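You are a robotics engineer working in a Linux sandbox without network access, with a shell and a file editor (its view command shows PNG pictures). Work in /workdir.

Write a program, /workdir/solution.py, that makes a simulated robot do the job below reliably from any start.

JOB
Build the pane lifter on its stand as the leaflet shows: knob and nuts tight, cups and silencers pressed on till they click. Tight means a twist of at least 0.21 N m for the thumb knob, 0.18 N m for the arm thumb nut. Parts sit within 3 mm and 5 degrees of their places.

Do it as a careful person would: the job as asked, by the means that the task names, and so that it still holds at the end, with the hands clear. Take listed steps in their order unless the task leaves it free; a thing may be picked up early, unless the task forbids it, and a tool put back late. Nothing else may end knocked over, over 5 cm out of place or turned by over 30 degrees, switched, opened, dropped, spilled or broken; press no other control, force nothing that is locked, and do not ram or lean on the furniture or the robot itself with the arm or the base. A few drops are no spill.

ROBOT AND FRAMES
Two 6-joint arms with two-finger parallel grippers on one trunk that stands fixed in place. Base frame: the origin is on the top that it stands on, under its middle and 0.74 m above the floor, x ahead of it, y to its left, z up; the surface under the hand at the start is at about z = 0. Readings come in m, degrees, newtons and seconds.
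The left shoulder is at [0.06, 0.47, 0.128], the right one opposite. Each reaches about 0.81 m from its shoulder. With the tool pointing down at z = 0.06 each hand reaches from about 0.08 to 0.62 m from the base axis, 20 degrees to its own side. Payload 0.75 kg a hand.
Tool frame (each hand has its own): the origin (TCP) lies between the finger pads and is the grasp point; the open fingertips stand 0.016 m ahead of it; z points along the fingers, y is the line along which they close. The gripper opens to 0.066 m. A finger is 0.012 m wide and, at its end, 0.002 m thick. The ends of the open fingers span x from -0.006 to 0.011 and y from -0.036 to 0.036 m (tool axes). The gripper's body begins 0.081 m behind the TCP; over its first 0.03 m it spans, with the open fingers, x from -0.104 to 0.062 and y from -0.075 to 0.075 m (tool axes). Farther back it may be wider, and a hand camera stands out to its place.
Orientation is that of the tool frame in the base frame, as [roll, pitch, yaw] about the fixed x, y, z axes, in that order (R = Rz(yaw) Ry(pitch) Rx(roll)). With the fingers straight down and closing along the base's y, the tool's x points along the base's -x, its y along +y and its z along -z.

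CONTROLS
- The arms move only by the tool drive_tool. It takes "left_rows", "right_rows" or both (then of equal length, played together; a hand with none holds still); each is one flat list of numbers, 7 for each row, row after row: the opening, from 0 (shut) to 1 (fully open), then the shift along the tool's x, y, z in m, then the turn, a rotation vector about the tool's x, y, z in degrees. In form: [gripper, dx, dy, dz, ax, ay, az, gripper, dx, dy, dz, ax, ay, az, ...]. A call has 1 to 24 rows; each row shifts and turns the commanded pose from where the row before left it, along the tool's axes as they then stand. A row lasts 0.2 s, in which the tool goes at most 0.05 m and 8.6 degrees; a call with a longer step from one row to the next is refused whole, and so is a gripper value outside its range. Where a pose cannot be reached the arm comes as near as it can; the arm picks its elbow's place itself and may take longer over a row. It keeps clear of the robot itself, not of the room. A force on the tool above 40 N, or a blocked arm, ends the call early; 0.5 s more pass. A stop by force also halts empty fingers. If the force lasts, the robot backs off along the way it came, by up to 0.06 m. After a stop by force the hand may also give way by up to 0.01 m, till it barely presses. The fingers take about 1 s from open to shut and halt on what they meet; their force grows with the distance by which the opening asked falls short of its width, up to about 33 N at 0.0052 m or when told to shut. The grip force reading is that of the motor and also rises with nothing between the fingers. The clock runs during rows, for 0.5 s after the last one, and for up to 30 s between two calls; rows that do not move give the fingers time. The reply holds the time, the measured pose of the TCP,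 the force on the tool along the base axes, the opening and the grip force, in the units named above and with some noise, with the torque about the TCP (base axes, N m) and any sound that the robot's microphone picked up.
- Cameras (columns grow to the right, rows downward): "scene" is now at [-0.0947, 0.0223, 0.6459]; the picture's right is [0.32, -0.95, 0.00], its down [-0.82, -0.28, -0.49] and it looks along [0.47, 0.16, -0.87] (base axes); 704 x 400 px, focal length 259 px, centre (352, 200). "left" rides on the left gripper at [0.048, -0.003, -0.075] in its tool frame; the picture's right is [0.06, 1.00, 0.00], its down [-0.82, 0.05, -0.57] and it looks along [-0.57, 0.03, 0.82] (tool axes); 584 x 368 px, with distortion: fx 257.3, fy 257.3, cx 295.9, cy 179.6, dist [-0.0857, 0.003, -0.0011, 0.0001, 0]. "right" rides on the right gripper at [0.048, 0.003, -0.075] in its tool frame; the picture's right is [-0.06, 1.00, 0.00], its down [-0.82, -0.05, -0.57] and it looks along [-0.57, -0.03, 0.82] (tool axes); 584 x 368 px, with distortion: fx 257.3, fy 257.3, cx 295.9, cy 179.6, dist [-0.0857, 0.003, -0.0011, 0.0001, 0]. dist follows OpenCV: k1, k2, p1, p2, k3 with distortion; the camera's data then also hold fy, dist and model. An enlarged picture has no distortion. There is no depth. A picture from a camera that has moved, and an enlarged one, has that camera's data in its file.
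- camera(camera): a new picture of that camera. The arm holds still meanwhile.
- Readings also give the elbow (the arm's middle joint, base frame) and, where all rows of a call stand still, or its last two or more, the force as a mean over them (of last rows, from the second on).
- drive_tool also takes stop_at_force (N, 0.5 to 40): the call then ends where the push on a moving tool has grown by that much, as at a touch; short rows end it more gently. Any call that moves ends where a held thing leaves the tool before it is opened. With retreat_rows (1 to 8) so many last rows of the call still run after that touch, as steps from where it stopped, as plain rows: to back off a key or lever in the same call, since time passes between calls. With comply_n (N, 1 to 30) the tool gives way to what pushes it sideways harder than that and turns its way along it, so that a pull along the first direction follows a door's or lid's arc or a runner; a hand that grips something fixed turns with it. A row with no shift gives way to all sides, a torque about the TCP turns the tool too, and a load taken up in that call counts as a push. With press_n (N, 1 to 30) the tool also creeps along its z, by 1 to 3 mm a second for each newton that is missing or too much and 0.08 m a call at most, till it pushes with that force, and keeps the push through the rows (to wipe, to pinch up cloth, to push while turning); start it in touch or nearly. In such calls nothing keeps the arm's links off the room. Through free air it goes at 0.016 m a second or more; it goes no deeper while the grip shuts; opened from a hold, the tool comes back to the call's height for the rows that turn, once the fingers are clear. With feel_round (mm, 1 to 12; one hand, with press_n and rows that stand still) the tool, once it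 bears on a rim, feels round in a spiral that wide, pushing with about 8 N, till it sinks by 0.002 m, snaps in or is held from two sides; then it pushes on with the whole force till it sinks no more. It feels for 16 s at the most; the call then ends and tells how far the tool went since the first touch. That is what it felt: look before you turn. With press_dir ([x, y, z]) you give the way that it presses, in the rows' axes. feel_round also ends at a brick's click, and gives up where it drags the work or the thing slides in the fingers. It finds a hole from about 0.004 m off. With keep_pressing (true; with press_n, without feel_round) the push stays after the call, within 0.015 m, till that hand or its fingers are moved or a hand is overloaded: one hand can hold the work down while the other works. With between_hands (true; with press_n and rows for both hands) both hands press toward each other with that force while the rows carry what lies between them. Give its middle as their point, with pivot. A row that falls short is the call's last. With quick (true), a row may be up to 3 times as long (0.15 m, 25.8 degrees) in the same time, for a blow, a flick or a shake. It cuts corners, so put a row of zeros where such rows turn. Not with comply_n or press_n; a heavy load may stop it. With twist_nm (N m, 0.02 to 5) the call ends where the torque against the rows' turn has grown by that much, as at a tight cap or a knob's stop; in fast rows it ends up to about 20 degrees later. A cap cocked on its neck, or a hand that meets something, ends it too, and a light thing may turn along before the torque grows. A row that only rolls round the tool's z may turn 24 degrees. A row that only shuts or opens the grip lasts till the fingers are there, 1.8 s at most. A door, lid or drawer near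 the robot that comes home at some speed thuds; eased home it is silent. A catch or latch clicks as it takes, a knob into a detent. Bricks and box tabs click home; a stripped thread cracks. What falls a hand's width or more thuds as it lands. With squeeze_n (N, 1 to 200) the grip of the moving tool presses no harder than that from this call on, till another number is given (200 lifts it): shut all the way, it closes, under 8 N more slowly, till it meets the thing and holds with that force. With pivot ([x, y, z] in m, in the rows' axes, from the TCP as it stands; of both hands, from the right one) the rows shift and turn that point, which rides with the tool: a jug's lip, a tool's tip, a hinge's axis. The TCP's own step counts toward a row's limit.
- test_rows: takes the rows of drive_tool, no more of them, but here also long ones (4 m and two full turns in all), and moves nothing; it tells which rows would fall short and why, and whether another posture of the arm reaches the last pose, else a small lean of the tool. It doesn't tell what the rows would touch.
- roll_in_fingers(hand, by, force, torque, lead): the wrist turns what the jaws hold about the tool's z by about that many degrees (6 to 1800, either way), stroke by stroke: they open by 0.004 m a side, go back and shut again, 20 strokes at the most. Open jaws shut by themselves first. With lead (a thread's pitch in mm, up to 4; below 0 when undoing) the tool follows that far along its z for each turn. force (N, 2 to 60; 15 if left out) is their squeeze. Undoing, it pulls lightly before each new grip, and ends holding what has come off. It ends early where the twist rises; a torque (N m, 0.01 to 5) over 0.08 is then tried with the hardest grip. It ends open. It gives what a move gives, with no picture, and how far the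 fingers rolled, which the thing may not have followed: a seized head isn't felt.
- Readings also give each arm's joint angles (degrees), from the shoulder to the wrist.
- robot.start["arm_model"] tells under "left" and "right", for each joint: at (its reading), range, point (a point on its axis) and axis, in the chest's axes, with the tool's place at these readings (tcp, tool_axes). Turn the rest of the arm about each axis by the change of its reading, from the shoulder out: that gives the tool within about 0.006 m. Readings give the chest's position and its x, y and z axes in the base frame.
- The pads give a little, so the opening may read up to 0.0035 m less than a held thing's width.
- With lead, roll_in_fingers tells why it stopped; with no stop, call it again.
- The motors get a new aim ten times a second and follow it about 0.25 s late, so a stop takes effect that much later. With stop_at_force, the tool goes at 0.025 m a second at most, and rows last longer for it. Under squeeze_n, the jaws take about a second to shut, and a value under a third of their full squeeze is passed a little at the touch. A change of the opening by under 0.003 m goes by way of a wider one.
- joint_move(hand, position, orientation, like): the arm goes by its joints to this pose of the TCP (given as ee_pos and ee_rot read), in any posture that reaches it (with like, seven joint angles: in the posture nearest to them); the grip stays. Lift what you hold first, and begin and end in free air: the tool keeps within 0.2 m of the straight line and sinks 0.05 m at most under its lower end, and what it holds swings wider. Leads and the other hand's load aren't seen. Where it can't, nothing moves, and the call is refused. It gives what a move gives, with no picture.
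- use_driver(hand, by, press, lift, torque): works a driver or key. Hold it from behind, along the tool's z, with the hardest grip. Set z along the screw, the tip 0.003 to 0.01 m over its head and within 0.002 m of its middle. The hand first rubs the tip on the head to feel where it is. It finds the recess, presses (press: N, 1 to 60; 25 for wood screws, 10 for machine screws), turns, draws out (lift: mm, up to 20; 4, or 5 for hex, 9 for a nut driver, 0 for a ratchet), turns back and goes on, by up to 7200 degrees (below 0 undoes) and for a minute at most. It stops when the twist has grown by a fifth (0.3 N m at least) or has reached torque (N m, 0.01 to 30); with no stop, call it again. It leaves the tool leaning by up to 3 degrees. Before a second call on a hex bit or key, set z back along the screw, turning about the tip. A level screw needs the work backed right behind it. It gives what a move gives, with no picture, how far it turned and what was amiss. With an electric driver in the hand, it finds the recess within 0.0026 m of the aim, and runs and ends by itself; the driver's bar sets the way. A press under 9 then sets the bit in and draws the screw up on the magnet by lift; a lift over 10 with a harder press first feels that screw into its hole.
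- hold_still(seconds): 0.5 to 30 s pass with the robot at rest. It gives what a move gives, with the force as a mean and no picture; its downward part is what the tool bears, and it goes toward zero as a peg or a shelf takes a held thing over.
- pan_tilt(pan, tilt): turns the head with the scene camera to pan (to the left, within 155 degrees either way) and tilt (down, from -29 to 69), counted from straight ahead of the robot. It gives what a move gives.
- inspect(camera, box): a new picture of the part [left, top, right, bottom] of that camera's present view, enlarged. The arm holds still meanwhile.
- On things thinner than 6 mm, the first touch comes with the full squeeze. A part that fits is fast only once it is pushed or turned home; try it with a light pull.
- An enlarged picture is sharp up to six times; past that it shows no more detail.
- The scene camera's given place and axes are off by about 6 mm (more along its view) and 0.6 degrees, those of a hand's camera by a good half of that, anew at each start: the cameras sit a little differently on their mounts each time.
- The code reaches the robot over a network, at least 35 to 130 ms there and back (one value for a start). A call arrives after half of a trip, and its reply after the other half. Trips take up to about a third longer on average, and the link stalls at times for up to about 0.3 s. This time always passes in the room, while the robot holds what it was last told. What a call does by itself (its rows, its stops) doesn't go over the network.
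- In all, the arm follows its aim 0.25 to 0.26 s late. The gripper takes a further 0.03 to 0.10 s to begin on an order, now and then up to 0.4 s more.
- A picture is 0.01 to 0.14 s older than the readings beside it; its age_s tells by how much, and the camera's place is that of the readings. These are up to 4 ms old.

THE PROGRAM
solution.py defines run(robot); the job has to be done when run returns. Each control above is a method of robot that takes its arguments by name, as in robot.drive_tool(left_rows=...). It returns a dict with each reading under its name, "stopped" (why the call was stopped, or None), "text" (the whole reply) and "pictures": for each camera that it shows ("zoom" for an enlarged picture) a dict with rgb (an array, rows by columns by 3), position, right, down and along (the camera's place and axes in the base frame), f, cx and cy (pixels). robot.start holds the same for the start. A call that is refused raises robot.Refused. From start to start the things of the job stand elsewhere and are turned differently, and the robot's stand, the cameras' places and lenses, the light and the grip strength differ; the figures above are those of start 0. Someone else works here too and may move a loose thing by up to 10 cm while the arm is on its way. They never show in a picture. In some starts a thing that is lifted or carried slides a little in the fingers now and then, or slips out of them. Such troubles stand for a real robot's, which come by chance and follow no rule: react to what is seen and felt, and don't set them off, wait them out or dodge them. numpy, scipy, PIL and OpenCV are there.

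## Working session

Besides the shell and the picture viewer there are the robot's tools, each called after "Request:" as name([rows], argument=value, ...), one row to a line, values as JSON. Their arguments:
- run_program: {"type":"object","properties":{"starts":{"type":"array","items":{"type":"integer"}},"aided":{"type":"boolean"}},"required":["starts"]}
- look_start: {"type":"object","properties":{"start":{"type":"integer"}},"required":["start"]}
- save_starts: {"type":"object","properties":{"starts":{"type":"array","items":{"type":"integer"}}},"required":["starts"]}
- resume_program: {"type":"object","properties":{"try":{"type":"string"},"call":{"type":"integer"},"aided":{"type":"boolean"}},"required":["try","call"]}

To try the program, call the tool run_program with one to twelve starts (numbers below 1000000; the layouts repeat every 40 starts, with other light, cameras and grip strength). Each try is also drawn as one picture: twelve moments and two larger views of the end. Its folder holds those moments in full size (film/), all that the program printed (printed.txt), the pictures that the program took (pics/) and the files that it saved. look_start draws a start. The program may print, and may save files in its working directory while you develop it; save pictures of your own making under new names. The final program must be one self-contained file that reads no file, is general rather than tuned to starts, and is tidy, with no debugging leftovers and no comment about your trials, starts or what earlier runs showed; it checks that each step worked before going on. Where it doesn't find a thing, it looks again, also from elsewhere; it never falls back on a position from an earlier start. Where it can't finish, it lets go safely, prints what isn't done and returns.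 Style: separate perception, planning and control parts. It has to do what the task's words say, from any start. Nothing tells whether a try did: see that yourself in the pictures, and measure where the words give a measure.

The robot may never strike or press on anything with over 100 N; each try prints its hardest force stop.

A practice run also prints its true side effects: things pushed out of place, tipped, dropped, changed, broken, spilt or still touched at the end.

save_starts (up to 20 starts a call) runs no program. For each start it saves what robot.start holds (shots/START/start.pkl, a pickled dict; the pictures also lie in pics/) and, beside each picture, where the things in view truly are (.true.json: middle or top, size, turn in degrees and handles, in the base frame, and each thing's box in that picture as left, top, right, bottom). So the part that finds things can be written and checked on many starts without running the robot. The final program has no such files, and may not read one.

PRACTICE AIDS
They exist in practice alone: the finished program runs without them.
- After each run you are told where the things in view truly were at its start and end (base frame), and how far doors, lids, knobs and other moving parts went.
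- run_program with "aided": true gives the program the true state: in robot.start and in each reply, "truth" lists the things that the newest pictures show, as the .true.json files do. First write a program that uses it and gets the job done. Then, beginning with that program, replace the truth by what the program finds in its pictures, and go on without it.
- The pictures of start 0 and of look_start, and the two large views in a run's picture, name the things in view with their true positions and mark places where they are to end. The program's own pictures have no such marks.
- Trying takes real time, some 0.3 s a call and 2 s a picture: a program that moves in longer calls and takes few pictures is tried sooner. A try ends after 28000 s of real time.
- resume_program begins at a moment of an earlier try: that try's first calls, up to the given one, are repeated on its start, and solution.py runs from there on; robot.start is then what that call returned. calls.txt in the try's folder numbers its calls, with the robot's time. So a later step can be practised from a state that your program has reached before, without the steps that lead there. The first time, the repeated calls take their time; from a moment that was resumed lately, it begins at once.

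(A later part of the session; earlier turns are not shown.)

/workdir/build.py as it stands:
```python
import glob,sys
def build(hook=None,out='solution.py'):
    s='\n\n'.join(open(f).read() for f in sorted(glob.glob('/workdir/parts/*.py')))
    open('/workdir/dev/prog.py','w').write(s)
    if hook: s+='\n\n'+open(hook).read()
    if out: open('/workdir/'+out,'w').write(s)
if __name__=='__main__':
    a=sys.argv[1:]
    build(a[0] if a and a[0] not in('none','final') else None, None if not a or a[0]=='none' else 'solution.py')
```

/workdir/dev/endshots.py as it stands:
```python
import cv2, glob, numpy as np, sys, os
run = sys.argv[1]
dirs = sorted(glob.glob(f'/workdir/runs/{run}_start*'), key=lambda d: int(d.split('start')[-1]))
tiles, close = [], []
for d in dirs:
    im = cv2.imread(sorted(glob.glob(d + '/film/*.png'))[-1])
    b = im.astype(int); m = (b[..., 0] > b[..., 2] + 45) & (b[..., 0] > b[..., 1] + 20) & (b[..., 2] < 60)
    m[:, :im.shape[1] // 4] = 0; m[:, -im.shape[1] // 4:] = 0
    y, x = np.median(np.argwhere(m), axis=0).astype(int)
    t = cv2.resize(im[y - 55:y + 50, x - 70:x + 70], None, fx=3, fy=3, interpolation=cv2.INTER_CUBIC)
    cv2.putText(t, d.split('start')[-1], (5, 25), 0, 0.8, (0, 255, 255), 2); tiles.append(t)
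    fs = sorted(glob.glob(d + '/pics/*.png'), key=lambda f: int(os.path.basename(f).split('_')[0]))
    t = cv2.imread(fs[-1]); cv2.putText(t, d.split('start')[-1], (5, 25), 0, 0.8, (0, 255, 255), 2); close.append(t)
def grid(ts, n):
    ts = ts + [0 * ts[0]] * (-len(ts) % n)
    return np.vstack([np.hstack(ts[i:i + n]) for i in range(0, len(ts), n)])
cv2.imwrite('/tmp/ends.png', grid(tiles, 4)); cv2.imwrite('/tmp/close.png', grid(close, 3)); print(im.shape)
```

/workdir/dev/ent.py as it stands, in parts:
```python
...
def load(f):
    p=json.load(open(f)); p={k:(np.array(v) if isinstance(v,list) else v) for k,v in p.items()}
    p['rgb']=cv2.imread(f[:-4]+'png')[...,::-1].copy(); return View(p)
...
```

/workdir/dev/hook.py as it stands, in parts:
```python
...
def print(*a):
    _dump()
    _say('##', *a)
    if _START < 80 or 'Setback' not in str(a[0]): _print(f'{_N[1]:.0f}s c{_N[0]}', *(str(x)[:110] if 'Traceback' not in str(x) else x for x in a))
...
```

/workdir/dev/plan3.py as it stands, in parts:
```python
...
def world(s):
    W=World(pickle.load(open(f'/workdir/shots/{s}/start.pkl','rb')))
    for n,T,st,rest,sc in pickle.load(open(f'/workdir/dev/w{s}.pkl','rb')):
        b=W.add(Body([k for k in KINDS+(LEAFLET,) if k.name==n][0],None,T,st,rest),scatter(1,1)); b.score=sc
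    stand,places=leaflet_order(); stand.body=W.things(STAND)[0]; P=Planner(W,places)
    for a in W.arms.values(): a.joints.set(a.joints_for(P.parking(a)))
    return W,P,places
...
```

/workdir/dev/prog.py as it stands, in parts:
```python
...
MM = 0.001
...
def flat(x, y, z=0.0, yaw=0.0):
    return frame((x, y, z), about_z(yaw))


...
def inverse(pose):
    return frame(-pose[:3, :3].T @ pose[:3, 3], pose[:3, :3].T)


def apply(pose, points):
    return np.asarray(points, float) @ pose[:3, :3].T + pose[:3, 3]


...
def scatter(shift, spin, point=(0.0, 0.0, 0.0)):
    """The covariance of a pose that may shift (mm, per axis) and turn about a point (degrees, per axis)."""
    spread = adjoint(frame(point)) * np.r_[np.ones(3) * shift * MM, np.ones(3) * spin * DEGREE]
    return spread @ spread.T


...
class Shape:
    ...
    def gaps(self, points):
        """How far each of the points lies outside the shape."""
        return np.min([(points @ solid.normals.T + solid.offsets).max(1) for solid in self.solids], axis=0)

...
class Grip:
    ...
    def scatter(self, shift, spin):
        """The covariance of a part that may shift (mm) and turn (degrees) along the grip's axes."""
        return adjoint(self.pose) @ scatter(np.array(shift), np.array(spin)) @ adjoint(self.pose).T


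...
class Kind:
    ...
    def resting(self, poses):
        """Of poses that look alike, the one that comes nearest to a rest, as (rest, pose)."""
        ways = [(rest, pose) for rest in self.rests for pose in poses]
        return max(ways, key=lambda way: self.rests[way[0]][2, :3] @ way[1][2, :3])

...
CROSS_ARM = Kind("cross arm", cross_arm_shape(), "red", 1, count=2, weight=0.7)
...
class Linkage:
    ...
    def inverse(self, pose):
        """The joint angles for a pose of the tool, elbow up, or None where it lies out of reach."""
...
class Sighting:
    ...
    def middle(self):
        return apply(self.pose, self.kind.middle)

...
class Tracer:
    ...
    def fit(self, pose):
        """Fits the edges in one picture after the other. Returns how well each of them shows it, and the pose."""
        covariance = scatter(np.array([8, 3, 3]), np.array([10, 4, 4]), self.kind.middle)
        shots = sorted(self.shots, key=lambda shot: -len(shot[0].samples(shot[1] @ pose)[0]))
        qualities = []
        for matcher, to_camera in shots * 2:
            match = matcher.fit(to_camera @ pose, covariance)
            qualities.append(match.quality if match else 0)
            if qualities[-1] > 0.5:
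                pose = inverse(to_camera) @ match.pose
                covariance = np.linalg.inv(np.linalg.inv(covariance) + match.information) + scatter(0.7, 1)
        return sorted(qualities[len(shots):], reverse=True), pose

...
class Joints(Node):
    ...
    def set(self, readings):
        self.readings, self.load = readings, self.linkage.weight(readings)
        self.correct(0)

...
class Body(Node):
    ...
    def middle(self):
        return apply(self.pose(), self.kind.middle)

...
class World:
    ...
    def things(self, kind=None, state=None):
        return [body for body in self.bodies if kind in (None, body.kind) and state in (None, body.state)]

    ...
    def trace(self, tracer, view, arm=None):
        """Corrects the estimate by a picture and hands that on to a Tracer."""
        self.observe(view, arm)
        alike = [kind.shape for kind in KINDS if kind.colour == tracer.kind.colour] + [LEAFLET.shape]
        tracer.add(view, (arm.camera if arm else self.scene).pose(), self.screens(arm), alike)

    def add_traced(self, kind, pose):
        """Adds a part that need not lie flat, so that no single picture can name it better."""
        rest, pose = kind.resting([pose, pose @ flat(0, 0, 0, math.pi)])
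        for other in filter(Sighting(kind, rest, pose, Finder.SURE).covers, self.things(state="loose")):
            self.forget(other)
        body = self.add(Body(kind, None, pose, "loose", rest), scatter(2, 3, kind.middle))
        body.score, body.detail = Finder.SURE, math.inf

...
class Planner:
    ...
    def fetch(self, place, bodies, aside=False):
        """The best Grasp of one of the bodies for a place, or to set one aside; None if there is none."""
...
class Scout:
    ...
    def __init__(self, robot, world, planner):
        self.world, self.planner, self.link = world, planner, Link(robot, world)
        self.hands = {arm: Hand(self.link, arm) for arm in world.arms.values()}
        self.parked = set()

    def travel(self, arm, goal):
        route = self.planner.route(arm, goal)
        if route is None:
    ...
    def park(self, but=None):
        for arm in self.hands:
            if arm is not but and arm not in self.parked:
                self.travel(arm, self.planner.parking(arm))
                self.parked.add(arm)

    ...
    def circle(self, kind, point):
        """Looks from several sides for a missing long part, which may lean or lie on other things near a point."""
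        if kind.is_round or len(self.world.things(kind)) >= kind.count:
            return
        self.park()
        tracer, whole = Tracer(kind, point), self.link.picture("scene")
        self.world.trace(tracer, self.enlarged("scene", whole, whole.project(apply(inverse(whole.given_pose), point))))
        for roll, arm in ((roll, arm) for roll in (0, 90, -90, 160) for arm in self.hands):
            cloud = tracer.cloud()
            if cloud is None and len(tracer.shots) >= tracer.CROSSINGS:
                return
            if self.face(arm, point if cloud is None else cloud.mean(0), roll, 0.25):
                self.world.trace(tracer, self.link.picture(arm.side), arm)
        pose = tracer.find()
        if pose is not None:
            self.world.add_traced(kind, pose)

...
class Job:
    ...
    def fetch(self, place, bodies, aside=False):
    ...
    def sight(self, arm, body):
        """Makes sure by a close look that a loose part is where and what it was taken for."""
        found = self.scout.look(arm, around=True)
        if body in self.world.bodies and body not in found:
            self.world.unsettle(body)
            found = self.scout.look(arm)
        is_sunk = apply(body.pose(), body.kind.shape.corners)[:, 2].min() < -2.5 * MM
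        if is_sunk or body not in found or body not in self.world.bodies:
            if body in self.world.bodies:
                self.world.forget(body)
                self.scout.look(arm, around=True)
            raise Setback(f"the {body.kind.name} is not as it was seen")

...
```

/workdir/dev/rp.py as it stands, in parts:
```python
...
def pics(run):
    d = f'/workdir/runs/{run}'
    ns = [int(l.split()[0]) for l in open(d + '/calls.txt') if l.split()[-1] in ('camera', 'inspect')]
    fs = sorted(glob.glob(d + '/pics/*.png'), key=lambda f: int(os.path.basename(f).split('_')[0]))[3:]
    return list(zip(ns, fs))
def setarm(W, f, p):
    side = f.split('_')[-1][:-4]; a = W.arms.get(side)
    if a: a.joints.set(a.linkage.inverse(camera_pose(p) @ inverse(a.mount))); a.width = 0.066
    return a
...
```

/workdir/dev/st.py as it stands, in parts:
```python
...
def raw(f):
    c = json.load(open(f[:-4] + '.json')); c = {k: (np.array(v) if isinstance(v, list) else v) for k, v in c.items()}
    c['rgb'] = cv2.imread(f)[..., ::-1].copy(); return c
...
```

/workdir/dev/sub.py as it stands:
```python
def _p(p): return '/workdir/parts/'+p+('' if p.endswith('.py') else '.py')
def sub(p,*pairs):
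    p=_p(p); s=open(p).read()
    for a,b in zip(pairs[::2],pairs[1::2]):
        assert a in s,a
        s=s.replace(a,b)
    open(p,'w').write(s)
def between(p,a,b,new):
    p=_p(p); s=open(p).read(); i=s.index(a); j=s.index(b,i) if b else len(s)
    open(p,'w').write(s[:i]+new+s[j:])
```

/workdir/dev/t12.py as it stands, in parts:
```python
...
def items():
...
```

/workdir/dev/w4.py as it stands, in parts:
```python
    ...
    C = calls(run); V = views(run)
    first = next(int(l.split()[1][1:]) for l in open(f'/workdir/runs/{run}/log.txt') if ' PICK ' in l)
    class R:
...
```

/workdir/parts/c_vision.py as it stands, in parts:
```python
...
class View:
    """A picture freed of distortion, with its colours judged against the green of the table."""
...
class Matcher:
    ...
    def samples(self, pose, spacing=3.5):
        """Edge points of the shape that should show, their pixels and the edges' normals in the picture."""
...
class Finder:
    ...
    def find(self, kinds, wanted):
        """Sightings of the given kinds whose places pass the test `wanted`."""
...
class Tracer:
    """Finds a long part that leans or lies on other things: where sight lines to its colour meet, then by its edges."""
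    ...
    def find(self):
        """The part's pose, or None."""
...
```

```bash
cd /workdir/dev; export OMP_NUM_THREADS=1; cat > w9.py <<'EOF'
from rp import *
import time
cases=[('140',289),('140',783),('143',269),('143',407),('157',322),('145',718),('149',391),('149',539),('152',258),('157',466)]
for s,n0 in cases[int(sys.argv[1])::2]:
    run='049_start'+s; Q=[(n,f) for n,f in pics(run) if n>n0][1:10]
    P=load(run,n0); W=P.world
    pt=[l for l in open(f'/workdir/runs/{run}/log.txt') if f' c{n0} CIRCLE' in l][0].split('[')[1].split(']')[0].split()
    T=Tracer(CROSS_ARM,np.array(pt,float)/1000)
    for n,f in Q:
        p=raw(f); a=setarm(W,f,p); W.trace(T,View(p),a)
    f=T.fit; res=[]
    def fit(p):
        r=f(p); res.append(r); return r
    T.fit=fit; T.find(); print('==',s,n0)
    rows={}
    for q,pose in res:
        rest,pp=CROSS_ARM.resting([pose,pose@flat(0,0,0,math.pi)])
        ms=[(m.fit(c@pose,scatter(1,1)),len(m.samples(c@pose)[0]),len(m.samples(c@pose,3)[0])) for m,c in T.shots]
        ev=sum(((m.quality if m else 0)-0.5)*k3 for m,k,k3 in ms)
        low=apply(pose,CROSS_ARM.shape.corners)[:,2].min()*1000
        pen=min(b.kind.shape.gaps(apply(inverse(b.pose())@pose,CROSS_ARM.skin)).min() for b in W.bodies)*1000
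        rows.setdefault(rest,[]).append((sum(q),q[2],ev,sum(k for _,k,_ in ms),sum(k for _,_,k in ms),low,pen,np.degrees(np.arcsin(pp[2,:3]))))
    for rest,v in rows.items():
        for r in sorted(v,key=lambda r:-r[0])[:2]: print('  %-9s sum %.2f q3 %.2f ev %.0f n %d %d low %.0f pen %.1f'%(rest,*r[:7]),r[7])
EOF
(python3 w9.py 0 > /tmp/o0) & python3 w9.py 1 > /tmp/o1; wait; cat /tmp/o0 /tmp/o1; grep -n "def samples" -A22 ../parts/c_vision.py
```

```text
== 140 289
  upright   sum 3.79 q3 0.50 ev -130 n 1929 2271 low 41 pen -2.8 [-14.3  -8.2  73.5]
  upright   sum 3.64 q3 0.47 ev -215 n 1902 2219 low 36 pen -5.8 [-16.2  -8.9  71.4]
  lying     sum 3.86 q3 0.47 ev -345 n 1455 1703 low 26 pen -5.5 [18.3 69.2 -9.5]
  lying     sum 3.51 q3 0.51 ev -207 n 1408 1649 low 27 pen -3.6 [ -7.9  44.8 -44.1]
  inverted  sum 7.44 q3 0.96 ev 485 n 1232 1443 low 22 pen 0.9 [ -3.9   6.8 -82.2]
  inverted  sum 7.38 q3 0.93 ev 448 n 1239 1450 low 22 pen 0.9 [ -4.7   9.8 -79.1]
== 143 269
  upright   sum 5.19 q3 0.69 ev 485 n 1880 2215 low 78 pen -3.9 [-2.3 -1.4 87.3]
  upright   sum 4.64 q3 0.61 ev 127 n 1837 2154 low 69 pen -9.6 [-6.5  1.1 83.4]
  lying     sum 3.66 q3 0.52 ev -150 n 1359 1600 low 51 pen -9.6 [  0.1  50.5 -39.5]
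  lying     sum 3.54 q3 0.54 ev -148 n 1211 1422 low 45 pen -10.8 [  4.9  49.6 -40. ]
  inverted  sum 5.83 q3 0.84 ev 217 n 1063 1245 low 38 pen -5.6 [ -3.4  -3.7 -85. ]
  inverted  sum 4.54 q3 0.68 ev -4 n 999 1172 low 31 pen -10.7 [ -6.6 -21.6 -67.3]
== 157 322
  upright   sum 8.26 q3 0.93 ev 781 n 1615 1896 low -0 pen 0.7 [ 4.1 -1.3 85.7]
  upright   sum 8.24 q3 0.92 ev 780 n 1615 1895 low -0 pen 0.7 [ 4.  -1.5 85.7]
  lying     sum 4.88 q3 0.64 ev 103 n 1108 1293 low -26 pen -3.4 [ -5.7  48.4 -41. ]
  lying     sum 4.71 q3 0.69 ev 42 n 1101 1285 low -26 pen -3.3 [  5.4  45.  -44.5]
  inverted  sum 8.66 q3 0.99 ev 486 n 920 1081 low -38 pen -2.3 [  4.    1.1 -85.9]
  inverted  sum 8.65 q3 0.98 ev 493 n 928 1089 low -38 pen -2.0 [  4.2   2.3 -85.2]
== 149 391
  upright   sum 3.62 q3 0.47 ev -272 n 1827 2147 low 61 pen -1.1 [ 2.2 16.5 73.3]
  upright   sum 3.36 q3 0.41 ev -402 n 1849 2164 low 55 pen -2.5 [ 5.4 39.8 49.7]
  lying     sum 7.45 q3 0.91 ev 553 n 1544 1834 low 61 pen -0.1 [-0.1 85.9  4.1]
  lying     sum 5.36 q3 0.63 ev 191 n 1777 2087 low 62 pen 0.9 [-0.1 89.5  0.5]
  inverted  sum 4.44 q3 0.66 ev -15 n 1178 1384 low 37 pen -1.1 [ -0.1  42.7 -47.3]
  inverted  sum 4.27 q3 0.52 ev -34 n 1186 1390 low 30 pen 0.9 [  1.6 -24.1 -65.8]
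== 152 258
  upright   sum 7.66 q3 0.88 ev 691 n 1675 1951 low -0 pen 1.2 [29.1 -0.3 60.9]
  upright   sum 7.63 q3 0.88 ev 685 n 1672 1958 low -0 pen 1.2 [29.5  0.1 60.5]
  lying     sum 4.56 q3 0.59 ev -25 n 1088 1273 low -15 pen -5.7 [-30.3  45.1 -29.6]
  lying     sum 4.48 q3 0.62 ev 19 n 979 1152 low -19 pen -5.6 [ 29.8  38.3 -37.4]
  inverted  sum 7.71 q3 0.92 ev 371 n 870 1023 low -30 pen -5.7 [ 29.8  -0.1 -60.2]
  inverted  sum 7.69 q3 0.94 ev 382 n 875 1028 low -30 pen -5.7 [ 29.6   0.4 -60.4]
== 140 783
  upright   sum 3.12 q3 0.39 ev -338 n 1691 1996 low 4 pen 0.6 [36.5  7.4 52.5]
  upright   sum 3.06 q3 0.40 ev -262 n 1591 1871 low -2 pen -0.4 [35.9 32.3 37.5]
  lying     sum 7.35 q3 0.83 ev 531 n 1489 1737 low -1 pen 0.5 [36.4 53.6  0.9]
  lying     sum 7.28 q3 0.85 ev 534 n 1481 1736 low -1 pen 0.1 [36.4 53.6  0.9]
  inverted  sum 4.12 q3 0.54 ev -34 n 1060 1241 low -14 pen -6.7 [ 36.1  32.6 -37. ]
  inverted  sum 4.07 q3 0.50 ev -112 n 924 1083 low -25 pen -5.4 [ 34.4 -17.7 -50.1]
== 143 407
  upright   sum 3.52 q3 0.47 ev -263 n 1905 2238 low 0 pen 2.9 [-36.    8.6  52.6]
  upright   sum 3.46 q3 0.41 ev -279 n 1834 2142 low -3 pen -0.1 [-34.8 -11.   53. ]
  lying     sum 7.68 q3 0.88 ev 735 n 1840 2149 low -0 pen 0.6 [-32.5  53.6  14.5]
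  lying     sum 6.38 q3 0.76 ev 362 n 1543 1795 low -1 pen 1.1 [ 32.8  54.2 -12.6]
  inverted  sum 5.13 q3 0.60 ev 107 n 1229 1421 low -14 pen -5.8 [-33.1  30.5 -41.7]
  inverted  sum 5.01 q3 0.62 ev 129 n 1225 1420 low -14 pen -5.8 [-32.6  30.6 -42.2]
== 145 718
  upright   sum 5.15 q3 0.64 ev 163 n 1804 2122 low 18 pen 1.1 [27.8 27.3 49.1]
  upright   sum 5.13 q3 0.64 ev 169 n 1812 2129 low 18 pen 1.3 [27.7 27.4 49.2]
  lying     sum 4.36 q3 0.48 ev -51 n 1162 1356 low 4 pen -2.7 [-27.2  41.6 -36.2]
  lying     sum 3.11 q3 0.37 ev -290 n 1457 1700 low -1 pen -2.3 [42. 48.  0.]
  inverted  sum 7.07 q3 0.91 ev 516 n 1140 1334 low -2 pen 0.8 [-27.5  28.  -48.8]
  inverted  sum 4.60 q3 0.59 ev 6 n 1168 1363 low 4 pen 0.7 [-27.2  37.7 -40.2]
== 149 539
  upright   sum 7.40 q3 0.84 ev 632 n 1665 1979 low 0 pen -0.5 [28. -1. 62.]
  upright   sum 7.39 q3 0.85 ev 601 n 1623 1942 low -0 pen -0.3 [28.4 -0.9 61.6]
  lying     sum 4.70 q3 0.60 ev 26 n 1021 1198 low -11 pen -5.4 [ 29.6  39.4 -36.4]
  lying     sum 4.15 q3 0.56 ev -67 n 1184 1403 low -10 pen -5.8 [-27.4  62.5  -2.1]
  inverted  sum 7.61 q3 0.89 ev 352 n 906 1066 low -30 pen -5.6 [ 28.4   1.3 -61.6]
  inverted  sum 7.58 q3 0.90 ev 359 n 905 1066 low -30 pen -5.5 [ 28.5   1.1 -61.4]
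== 157 466
  upright   sum 3.67 q3 0.49 ev -231 n 1858 2185 low 1 pen 0.3 [-35.8   6.   53.5]
  upright   sum 3.17 q3 0.39 ev -276 n 1837 2159 low 2 pen 0.8 [-38.   -1.1  52. ]
  lying     sum 7.89 q3 0.94 ev 620 n 1423 1669 low -1 pen 0.5 [ 33.5  49.8 -19.6]
  lying     sum 7.88 q3 0.94 ev 624 n 1424 1669 low -1 pen 0.5 [ 33.4  49.8 -19.6]
  inverted  sum 5.45 q3 0.66 ev 152 n 1137 1340 low -19 pen -4.7 [-34.  -25.6 -45.1]
  inverted  sum 4.69 q3 0.57 ev 81 n 1123 1319 low -21 pen -5.3 [-33.9 -10.7 -54. ]
157:    def samples(self, pose, spacing=3.5):
158-        """Edge points of the shape that should show, their pixels and the edges' normals in the picture."""
159-        points, tangents = self.shape.edges(inverse(pose)[:3, 3], spacing / self.view.focal)
160-        shown = self.visible(pose, points)
161-        points, tangents = points[shown], tangents[shown]
162-        pixels = self.view.project(apply(pose, points))
163-        along = unit(self.view.project(apply(pose, points + 0.1 * MM * tangents)) - pixels)
164-        return points, pixels, along[:, ::-1] * (1, -1)
165-
166-    def search(self, pose, covariance):
167-        """Tries a grid of poses along the three ways in which the outline may have moved most."""
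168-        points, pixels, normals = self.samples(pose)
169-        if len(points) < self.ENOUGH:
170-            return None
171-        every = len(points) // 160 + 1
172-        points, pixels, normals = points[::every], pixels[::every], normals[::every]
173-        root = np.linalg.cholesky(covariance)
174-        motion = self.view.motion(pose, points).reshape(-1, 6) @ root
175-        _, spreads, ways = np.linalg.svd(motion, full_matrices=False)
176-        spreads, ways = spreads[:3] / math.sqrt(len(points)), ways[:3]
177-        if spreads[0] < 1.2:
178-            return pose
179-        step = max(1.5, np.prod(np.maximum(spreads, 1.5)) ** (1 / 3) / 4, spreads[0] / 16)
```

```bash
cd /workdir/dev; export OMP_NUM_THREADS=1; cat > ed4.py <<'EOF'
from sub import sub
sub('c_vision', '''        """Fits the edges in one picture after the other. Returns how well each of them shows it, and the pose."""
''', '''        """Fits the edges in one picture after the other. Returns by how many those that show outnumber those that
        do not, the quality that enough pictures reach, and the pose."""
''', '''        return sorted(qualities[len(shots):], reverse=True), pose
''', '''        qualities = np.array(qualities[len(shots):])
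        edges = [len(matcher.samples(to_camera @ pose)[0]) for matcher, to_camera in shots]
        return (2 * qualities - 1) @ edges, np.sort(qualities)[-self.CROSSINGS], pose
''', '''        qualities, pose = max(map(self.fit, poses), key=lambda fit: sum(fit[0]))
        return pose if qualities[self.CROSSINGS - 1] > 0.7 else None
''', '''        _, quality, pose = max(map(self.fit, poses), key=lambda fit: fit[0])
        return pose if quality > 0.67 else None
''')
EOF
python3 ed4.py; cd ..; python3 build.py none; cd dev
for r in "756 765" "819 828" "882 891" "945 960"; do ./lg 049_start145 $r 170; echo; done; ./lg 049_start145 490 500 170; ./lg 049_start145 565 586 170
cat > w10.py <<'EOF'
from rp import *
cases=[('140',289),('140',783),('143',269),('143',407),('157',322),('145',718),('149',391),('149',539),('152',258),('157',466)]
for s,n0 in cases[int(sys.argv[1])::2]:
    run='049_start'+s; Q=[(n,f) for n,f in pics(run) if n>n0][1:10]
    P=load(run,n0); W=P.world
    pt=[l for l in open(f'/workdir/runs/{run}/log.txt') if f' c{n0} CIRCLE' in l][0].split('[')[1].split(']')[0].split()
    T=Tracer(CROSS_ARM,np.array(pt,float)/1000)
    for n,f in Q:
        p=raw(f); a=setarm(W,f,p); W.trace(T,View(p),a)
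    pose=T.find()
    if pose is None: print(s,n0,None); continue
    W.add_traced(CROSS_ARM,pose); b=W.bodies[-1]
    g=P.fetch([p for p in P.places if p.kind is CROSS_ARM and not p.is_done][0],[b])
    print(s,n0,b.rest,apply(b.pose(),(0,0,.025))*1000,np.degrees(np.arcsin(b.pose()[2,:3])), g and g.arm.side)
EOF
(python3 w10.py 0 > /tmp/o0) & python3 w10.py 1 > /tmp/o1; wait; cat /tmp/o0 /tmp/o1; cd ../runs; for d in 048_* 049_*; do echo $d $(wc -l < $d/calls.txt) $(ls $d/pics/*.png | wc -l) $(stat -c %y $d/film.png | cut -c12-19) $(stat -c %y $(ls -t $d/pics/*.png | head -1) | cut -c12-19); done
```

```text
c756  look l F1.00 arm0.77 bea^0.79 eje^0.97 kno^0.92 sta0.98 cup0.98 
c756 ## Setback: there is no way to take a cross arm
c759  look l F1.00 arm1.00 bea^0.82 cup0.90 sil0.94 sle0.90 sle1.00 
c759 PICK cross arm inverted left [353.3  18.4  61. ] lean 42  cpu 120
c762  look l F0.99 bea^0.88 sta0.72 eje^0.92 kno^0.89 nut0.81 
c763  look l F0.99 arm0.90 bea^0.86 sta0.75 eje^0.92 kno^0.91 nut0.89 
c763  forget cross arm loose [354.2  19.2  58.8]
c764  look l F0.99 sta0.61 eje^0.92 kno^0.90 nut0.85 
c764 ## Setback: the cross arm is not as it was seen

c819  look l F0.99 arm0.76 bea^0.63 eje^0.87 hol0.60 kno^0.88 sta0.98 
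c819 ## Setback: there is no way to take a cross arm
c822  look l F1.00 arm0.99 bea^0.82 hol0.52 cup0.93 sil1.00 sle0.90 
c822 PICK cross arm inverted left [353.6  18.4  60.8] lean 42  cpu 143
c825  look l F1.00 bea^0.83 sta0.76 eje^0.94 kno^0.94 hol0.51 nut0.85 
c826  look l F1.00 arm0.93 bea^0.85 sta0.78 eje^0.95 kno^0.95 nut0.96 
c826  forget cross arm loose [354.3  19.3  58.8]
c827  look l F0.99 sta0.64 eje^0.96 kno^0.95 nut0.85 
c827 ## Setback: the cross arm is not as it was seen

c882  look l F1.00 arm0.86 bea^0.69 eje^0.99 kno^0.93 hol0.63 sta1.00 
c882 ## Setback: there is no way to take a cross arm
c885  look l F0.99 arm0.99 bea^0.60 hol0.57 eje^1.00 cup0.98 sil0.88 
c885 PICK cross arm inverted left [353.4  18.6  61.2] lean 43  cpu 165
c888  look l F0.99 bea^0.85 sta0.75 eje^0.88 kno^0.93 nut0.92 
c889  look l F0.99 arm0.88 bea^0.82 sta0.72 eje^0.89 kno^0.90 nut0.85 
c889  forget cross arm loose [354.1  19.3  59.3]
c890  look l F0.99 sta0.62 eje^0.88 kno^0.93 nut0.88 
c890 ## Setback: the cross arm is not as it was seen

c945  look l F1.00 arm0.84 bea^0.52 eje^0.91 kno^0.92 hol0.56 sta0.98 
c945 ## Setback: there is no way to take a cross arm
c948  look l F0.99 arm0.98 bea^0.81 hol0.53 eje^1.00 cup0.98 sil0.94 
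c948 PICK cross arm inverted left [353.6  18.6  61. ] lean 43  cpu 186
c951  look l F0.99 arm0.51 bea^0.85 sta0.79 eje^0.91 kno^0.93 nut0.85 
c955  look l F0.94 arm0.99 bea^0.88 sta0.92 eje^0.79 kno^0.88 nut0.82 
c956  reach 0.6/-0.2
c959 PUT lying spill [123.7  40. ] lean 40

c490  look r F0.99 bea^0.60 sta0.80 arm^0.84 eje^0.97 sil0.90 cup0.88 
c493  add cross arm upright [274.2 -10. ]
c567  look r F1.00 sil0.90 sle0.96 cup0.82 
c567 ## Setback: there is no way to take a cross arm
c570  look r F1.00 sil0.97 sle0.94 cup0.89 
c572  look r F1.00 sta0.77 arm^0.83 eje^0.92 cup0.92 kno^0.87 
c575  add cross arm lying [259.4  -8.1]
c585  forget cross arm loose [259.4  -8.1  12. ]
c585 CIRCLE cross arm [277.1 -10.3   0. ]
140 289 inverted [350.3   3.1  51.6] [ -3.9   6.8 -82.2] left
143 269 inverted [294.5 129.1  66.4] [ -3.4  -3.7 -85. ] left
157 322 upright [408.7 131.   30. ] [ 4.1 -1.3 85.7] left
149 391 lying [296.1 169.   75.2] [-0.1 85.9  4.1] left
152 258 upright [438.3  -8.8  57.1] [29.1 -0.3 60.9] left
140 783 lying [ 411.4 -119.7   52.6] [36.4 53.6  0.9] right
143 407 lying [249.7  31.3  54.9] [-32.5  53.6  14.5] right
145 718 inverted [348.7   7.6  47.3] [-27.5  28.  -48.8] None
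149 539 upright [386.8  17.2  56.2] [27.9 -1.4 62.1] left
157 466 lying [263.3 -14.9  44. ] [ 33.5  49.8 -19.6] right
048_start219 964 156 00:00:00 00:00:00
048_start220 1000 194 00:00:00 00:00:00
048_start221 1262 186 00:00:00 00:00:00
048_start222 1142 177 00:00:00 00:00:00
048_start223 1011 151 00:00:00 00:00:00
048_start224 920 135 00:00:00 00:00:00
048_start225 470 132 00:00:00 00:00:00
048_start226 1094 171 00:00:00 00:00:00
048_start227 985 155 00:00:00 00:00:00
048_start228 900 139 00:00:00 00:00:00
048_start229 1140 189 00:00:00 00:00:00
048_start230 1099 216 00:00:00 00:00:00
049_start140 924 229 00:00:00 00:00:00
049_start143 840 186 00:00:00 00:00:00
049_start145 979 328 00:00:00 00:00:00
049_start149 1549 516 00:00:00 00:00:00
049_start152 1104 368 00:00:00 00:00:00
049_start157 625 151 00:00:00 00:00:00
```

```bash
cd /workdir/dev; export OMP_NUM_THREADS=1; cat > ed5.py <<'EOF'
from sub import sub
sub('c_vision', 'in shots * 2:', 'in shots * 3:', 'np.array(qualities[len(shots):])', 'np.array(qualities[-len(shots):])')
sub('g_job', '''        is_sunk = apply(body.pose(), body.kind.shape.corners)[:, 2].min() < -2.5 * MM
''', '''        is_sunk = apply(body.pose(), body.kind.shape.corners)[:, 2].min() < -max(2.5 * MM, 0.1 * body.middle()[2])
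''', '''        self.parked = set()

''', '''        self.parked = set()
        self.circles_left = 5

''', '''        if kind.is_round or len(self.world.things(kind)) >= kind.count:
            return
        self.park()
''', '''        if kind.is_round or len(self.world.things(kind)) >= kind.count or not self.circles_left:
            return
        self.circles_left -= 1
        self.park()
''')
EOF
python3 ed5.py; cd ..; python3 build.py final; awk 'length>120{print FILENAME": "FNR}' solution.py; grep -nE "pickle|open\(|imwrite|_say|truth" solution.py; cd dev
(python3 w10.py 0 > /tmp/o0; timeout 200 python3 mock.py 3 0 | tail -2 | cut -c1-60 >> /tmp/o0) & python3 w10.py 1 > /tmp/o1; wait; cat /tmp/o0 /tmp/o1; cmp prog.py ../solution.py; cd ..; cp solution.py final_050.py; cp -r parts parts_050; head -30 solution.py
```

```text
140 289 inverted [350.1   3.9  52. ] [ -3.8   9.7 -79.5] left
143 269 upright [295.8 127.3 109.4] [-0.  -0.5 89.5] left
157 322 upright [408.6 131.   30.2] [ 4.  -1.6 85.7] left
149 391 lying [296.1 169.1  75.1] [-0.  85.9  4.1] left
152 258 upright [438.3  -8.8  57.2] [29.2 -0.2 60.8] left
done main beam; done ejector; done thumb knob; done left cro
41.83631873130798 697
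140 783 lying [ 411.4 -119.7   52.5] [36.4 53.6  0.9] right
143 407 lying [249.7  31.2  54.9] [-32.5  53.7  14.4] right
145 718 inverted [348.6   7.6  47.4] [-27.5  28.  -48.8] None
149 539 upright [386.8  17.2  56.3] [27.9 -1.4 62.1] left
157 466 lying [263.3 -14.9  44. ] [ 33.4  49.8 -19.6] right
"""Builds the pane lifter on its stand with two arms.

Geometry and models come first, then perception (World), planning (Planner), control (Hand) and the job (Job).
Lengths are in metres and angles in radians, unless a comment says otherwise.
"""
import math
import re
from dataclasses import dataclass
from functools import cached_property, lru_cache, partial

import cv2
import numpy as np
from scipy.spatial import ConvexHull, cKDTree
from scipy.spatial.transform import Rotation

MM = 0.001
DEGREE = math.pi / 180
UP = np.array([0.0, 0.0, 1.0])


# ======================================================================================
# Rigid motions
# ======================================================================================

def turn(vector):
    return cv2.Rodrigues(np.array(vector, float))[0]


def turn_vector(matrix):
    sine = np.array([matrix[2, 1] - matrix[1, 2], matrix[0, 2] - matrix[2, 0], matrix[1, 0] - matrix[0, 1]]) / 2
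```

Request:
run_program(starts=[231,232,233,234])

```text
start 231: the program ran to its end; ended at 1610 s after 1178 calls; force stops 0; side effects: none; picture: runs/050_start231/film.png
truly, at the start (base frame, m): main beam middle [0.298, 0.449, 0.018], turned 59.0 degrees; vacuum ejector middle [0.451, 0.171, 0.011], turned -59.0 degrees; cross arm middle [0.165, 0.142, 0.025], turned 145.0 degrees; buffer sleeve middle [0.31, -0.462, 0.012], turned 35.0 degrees; buffer sleeve middle [0.502, -0.218, 0.012], turned -116.0 degrees; cross arm middle [0.27, 0.14, 0.025], turned -21.0 degrees; buffer sleeve middle [0.312, -0.102, 0.012], turned 162.0 degrees; buffer sleeve middle [0.491, -0.377, 0.012], turned 130.0 degrees; thumb knob middle [0.325, -0.317, 0.01], turned 16.0 degrees; arm thumb nut middle [0.469, 0.03, 0.008], turned 130.0 degrees; exhaust silencer middle [0.305, -0.37, 0.016], turned -129.0 degrees; bellows suction cup middle [0.438, -0.455, 0.016], turned -130.0 degrees; bellows suction cup middle [0.477, -0.27, 0.016], turned 12.0 degrees; arm thumb nut middle [0.225, -0.04, 0.008], turned 110.0 degrees; exhaust silencer middle [0.454, -0.162, 0.016], turned 161.0 degrees; bellows suction cup middle [0.269, -0.21, 0.016], turned -75.0 degrees
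truly, at the end (base frame, m): main beam middle [0.36, 0.029, 0.068], turned -90.0 degrees; vacuum ejector middle [0.36, 0.03, 0.073], turned -90.0 degrees; cross arm middle [0.361, -0.068, 0.087], turned 90.0 degrees; buffer sleeve middle [0.418, 0.127, 0.09], turned 36.0 degrees; buffer sleeve middle [0.42, -0.068, 0.09], turned 155.0 degrees; cross arm middle [0.359, 0.126, 0.087], turned -89.0 degrees; buffer sleeve middle [0.301, -0.068, 0.09], turned 87.0 degrees; buffer sleeve middle [0.299, 0.126, 0.09], turned -3.0 degrees; thumb knob middle [0.36, 0.03, 0.093], turned -98.0 degrees; arm thumb nut middle [0.36, -0.068, 0.082], turned -48.0 degrees; exhaust silencer middle [0.36, 0.071, 0.091], turned 126.0 degrees; bellows suction cup middle [0.419, 0.127, 0.118], turned 49.0 degrees; bellows suction cup middle [0.301, -0.068, 0.118], turned 50.0 degrees; arm thumb nut middle [0.359, 0.126, 0.082], turned -169.0 degrees; exhaust silencer middle [0.36, -0.011, 0.091], turned 56.0 degrees; bellows suction cup middle [0.299, 0.126, 0.118], turned 166.0 degrees
Setback: the right cross arm keeps catching
The pane lifter is built.

start 232: the program ran to its end; ended at 1180 s after 888 calls; force stops 0; side effects: none; picture: runs/050_start232/film.png
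truly, at the start (base frame, m): main beam middle [0.205, 0.234, 0.018], turned -160.0 degrees; vacuum ejector middle [0.54, 0.388, 0.011], turned 17.0 degrees; cross arm middle [0.231, 0.117, 0.025], turned -73.0 degrees; buffer sleeve middle [0.492, -0.212, 0.012], turned 34.0 degrees; buffer sleeve middle [0.482, -0.33, 0.012], turned 30.0 degrees; cross arm middle [0.502, 0.235, 0.025], turned 94.0 degrees; buffer sleeve middle [0.277, -0.07, 0.012], turned -34.0 degrees; buffer sleeve middle [0.354, -0.412, 0.012], turned 67.0 degrees; thumb knob middle [0.528, -0.497, 0.01], turned 73.0 degrees; arm thumb nut middle [0.227, -0.047, 0.008], turned 152.0 degrees; exhaust silencer middle [0.098, -0.33, 0.016], turned -35.0 degrees; bellows suction cup middle [0.484, -0.049, 0.016], turned -171.0 degrees; bellows suction cup middle [0.165, -0.035, 0.016], turned 115.0 degrees; arm thumb nut middle [0.417, -0.247, 0.008], turned 115.0 degrees; exhaust silencer middle [0.239, -0.363, 0.016], turned 48.0 degrees; bellows suction cup middle [0.219, -0.164, 0.016], turned -148.0 degrees
truly, at the end (base frame, m): main beam middle [0.361, -0.07, 0.068], turned 90.0 degrees; vacuum ejector middle [0.36, -0.07, 0.073], turned -90.0 degrees; cross arm middle [0.361, -0.168, 0.087], turned 90.0 degrees; buffer sleeve middle [0.3, -0.168, 0.09], turned -147.0 degrees; buffer sleeve middle [0.421, -0.168, 0.09], turned 30.0 degrees; cross arm middle [0.361, 0.027, 0.087], turned 90.0 degrees; buffer sleeve middle [0.421, 0.027, 0.09], turned -110.0 degrees; buffer sleeve middle [0.301, 0.027, 0.09], turned -113.0 degrees; thumb knob middle [0.36, -0.07, 0.093], turned -95.0 degrees; arm thumb nut middle [0.361, 0.027, 0.082], turned -130.0 degrees; exhaust silencer middle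 [0.36, -0.111, 0.091], turned 160.0 degrees; bellows suction cup middle [0.301, -0.167, 0.118], turned 99.0 degrees; bellows suction cup middle [0.421, 0.027, 0.118], turned -140.0 degrees; arm thumb nut middle [0.36, -0.167, 0.082], turned -139.0 degrees; exhaust silencer middle [0.36, -0.029, 0.091], turned 137.0 degrees; bellows suction cup middle [0.421, -0.168, 0.118], turned -149.0 degrees
The pane lifter is built.

start 233: the program ran to its end; ended at 1380 s after 999 calls; force stops 0; side effects: none; picture: runs/050_start233/film.png
truly, at the start (base frame, m): main beam middle [0.245, 0.237, 0.018], turned 131.0 degrees; vacuum ejector middle [0.554, 0.296, 0.011], turned -158.0 degrees; cross arm middle [0.41, 0.183, 0.025], turned 148.0 degrees; buffer sleeve middle [0.217, -0.037, 0.012], turned 74.0 degrees; buffer sleeve middle [0.377, -0.159, 0.012], turned -55.0 degrees; cross arm middle [0.422, 0.428, 0.025], turned -79.0 degrees; buffer sleeve middle [0.495, -0.574, 0.012], turned -132.0 degrees; buffer sleeve middle [0.484, -0.345, 0.012], turned 74.0 degrees; thumb knob middle [0.523, -0.174, 0.01], turned 74.0 degrees; arm thumb nut middle [0.513, 0.129, 0.008], turned 38.0 degrees; exhaust silencer middle [0.204, -0.381, 0.016], turned -15.0 degrees; bellows suction cup middle [0.382, -0.426, 0.016], turned 164.0 degrees; bellows suction cup middle [0.648, -0.297, 0.016], turned 118.0 degrees; arm thumb nut middle [0.297, -0.138, 0.008], turned 10.0 degrees; exhaust silencer middle [0.542, -0.432, 0.016], turned -4.0 degrees; bellows suction cup middle [0.225, -0.292, 0.016], turned 169.0 degrees
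truly, at the end (base frame, m): main beam middle [0.41, -0.019, 0.068], turned -90.0 degrees; vacuum ejector middle [0.409, -0.019, 0.073], turned 90.0 degrees; cross arm middle [0.408, -0.117, 0.087], turned 90.0 degrees; buffer sleeve middle [0.469, 0.078, 0.09], turned 162.0 degrees; buffer sleeve middle [0.348, -0.115, 0.09], turned -143.0 degrees; cross arm middle [0.409, 0.078, 0.087], turned 90.0 degrees; buffer sleeve middle [0.349, 0.078, 0.09], turned 79.0 degrees; buffer sleeve middle [0.468, -0.117, 0.09], turned -76.0 degrees; thumb knob middle [0.41, -0.02, 0.093], turned -137.0 degrees; arm thumb nut middle [0.41, 0.078, 0.082], turned -86.0 degrees; exhaust silencer middle [0.41, -0.06, 0.091], turned -135.0 degrees; bellows suction cup middle [0.468, -0.117, 0.118], turned 89.0 degrees; bellows suction cup middle [0.349, 0.078, 0.118], turned 118.0 degrees; arm thumb nut middle [0.409, -0.116, 0.082], turned 178.0 degrees; exhaust silencer middle [0.409, 0.022, 0.091], turned -111.0 degrees; bellows suction cup middle [0.348, -0.116, 0.118], turned 166.0 degrees
Setback: the near right cup does not click
Setback: the near right cup does not click
The pane lifter is built.

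start 234: the program ran to its end; ended at 1337 s after 978 calls; force stops 0; side effects: none; picture: runs/050_start234/film.png
truly, at the start (base frame, m): main beam middle [0.439, 0.42, 0.018], turned -177.0 degrees; vacuum ejector middle [0.231, 0.377, 0.011], turned -29.0 degrees; cross arm middle [0.379, 0.266, 0.025], turned -73.0 degrees; buffer sleeve middle [0.529, 0.152, 0.012], turned 120.0 degrees; buffer sleeve middle [0.502, -0.039, 0.012], turned -11.0 degrees; cross arm middle [0.312, 0.621, 0.025], turned -134.0 degrees; buffer sleeve middle [0.281, -0.336, 0.012], turned -96.0 degrees; buffer sleeve middle [0.306, -0.276, 0.012], turned 90.0 degrees; thumb knob middle [0.233, -0.126, 0.01], turned 103.0 degrees; arm thumb nut middle [0.404, -0.065, 0.008], turned 167.0 degrees; exhaust silencer middle [0.185, -0.142, 0.016], turned 59.0 degrees; bellows suction cup middle [0.301, -0.084, 0.016], turned 28.0 degrees; bellows suction cup middle [0.505, -0.338, 0.016], turned 7.0 degrees; arm thumb nut middle [0.364, -0.186, 0.008], turned 46.0 degrees; exhaust silencer middle [0.358, -0.112, 0.016], turned 32.0 degrees; bellows suction cup middle [0.261, -0.001, 0.016], turned -6.0 degrees
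truly, at the end (base frame, m): main beam middle [0.36, 0.13, 0.068], turned -90.0 degrees; vacuum ejector middle [0.359, 0.131, 0.073], turned -90.0 degrees; cross arm middle [0.359, 0.034, 0.087], turned -90.0 degrees; buffer sleeve middle [0.418, 0.228, 0.09], turned -44.0 degrees; buffer sleeve middle [0.299, 0.033, 0.09], turned -24.0 degrees; cross arm middle [0.359, 0.228, 0.087], turned 90.0 degrees; buffer sleeve middle [0.298, 0.228, 0.09], turned 83.0 degrees; buffer sleeve middle [0.42, 0.034, 0.09], turned 0.0 degrees; thumb knob middle [0.36, 0.13, 0.093], turned 13.0 degrees; arm thumb nut middle [0.36, 0.033, 0.082], turned -108.0 degrees; exhaust silencer middle [0.359, 0.172, 0.091], turned 59.0 degrees; bellows suction cup middle [0.419, 0.228, 0.118], turned -106.0 degrees; bellows suction cup middle [0.419, 0.034, 0.118], turned -97.0 degrees; arm thumb nut middle [0.359, 0.227, 0.082], turned 137.0 degrees; exhaust silencer middle [0.359, 0.09, 0.091], turned -73.0 degrees; bellows suction cup middle [0.299, 0.227, 0.118], turned 144.0 degrees
Setback: the left arm was stopped: stopped in row 21 (left hand): the held thing left the tool; the commanded pose is now the measured one
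The pane lifter is built.
```

```bash
cd /workdir/dev; OMP_NUM_THREADS=1 python3 endshots.py 050; cp /tmp/ends.png /tmp/ends050.png; cp /tmp/close.png /tmp/close050.png; cmp ../solution.py ../final_050.py && echo same
```

```text
(400, 640, 3)
same
```

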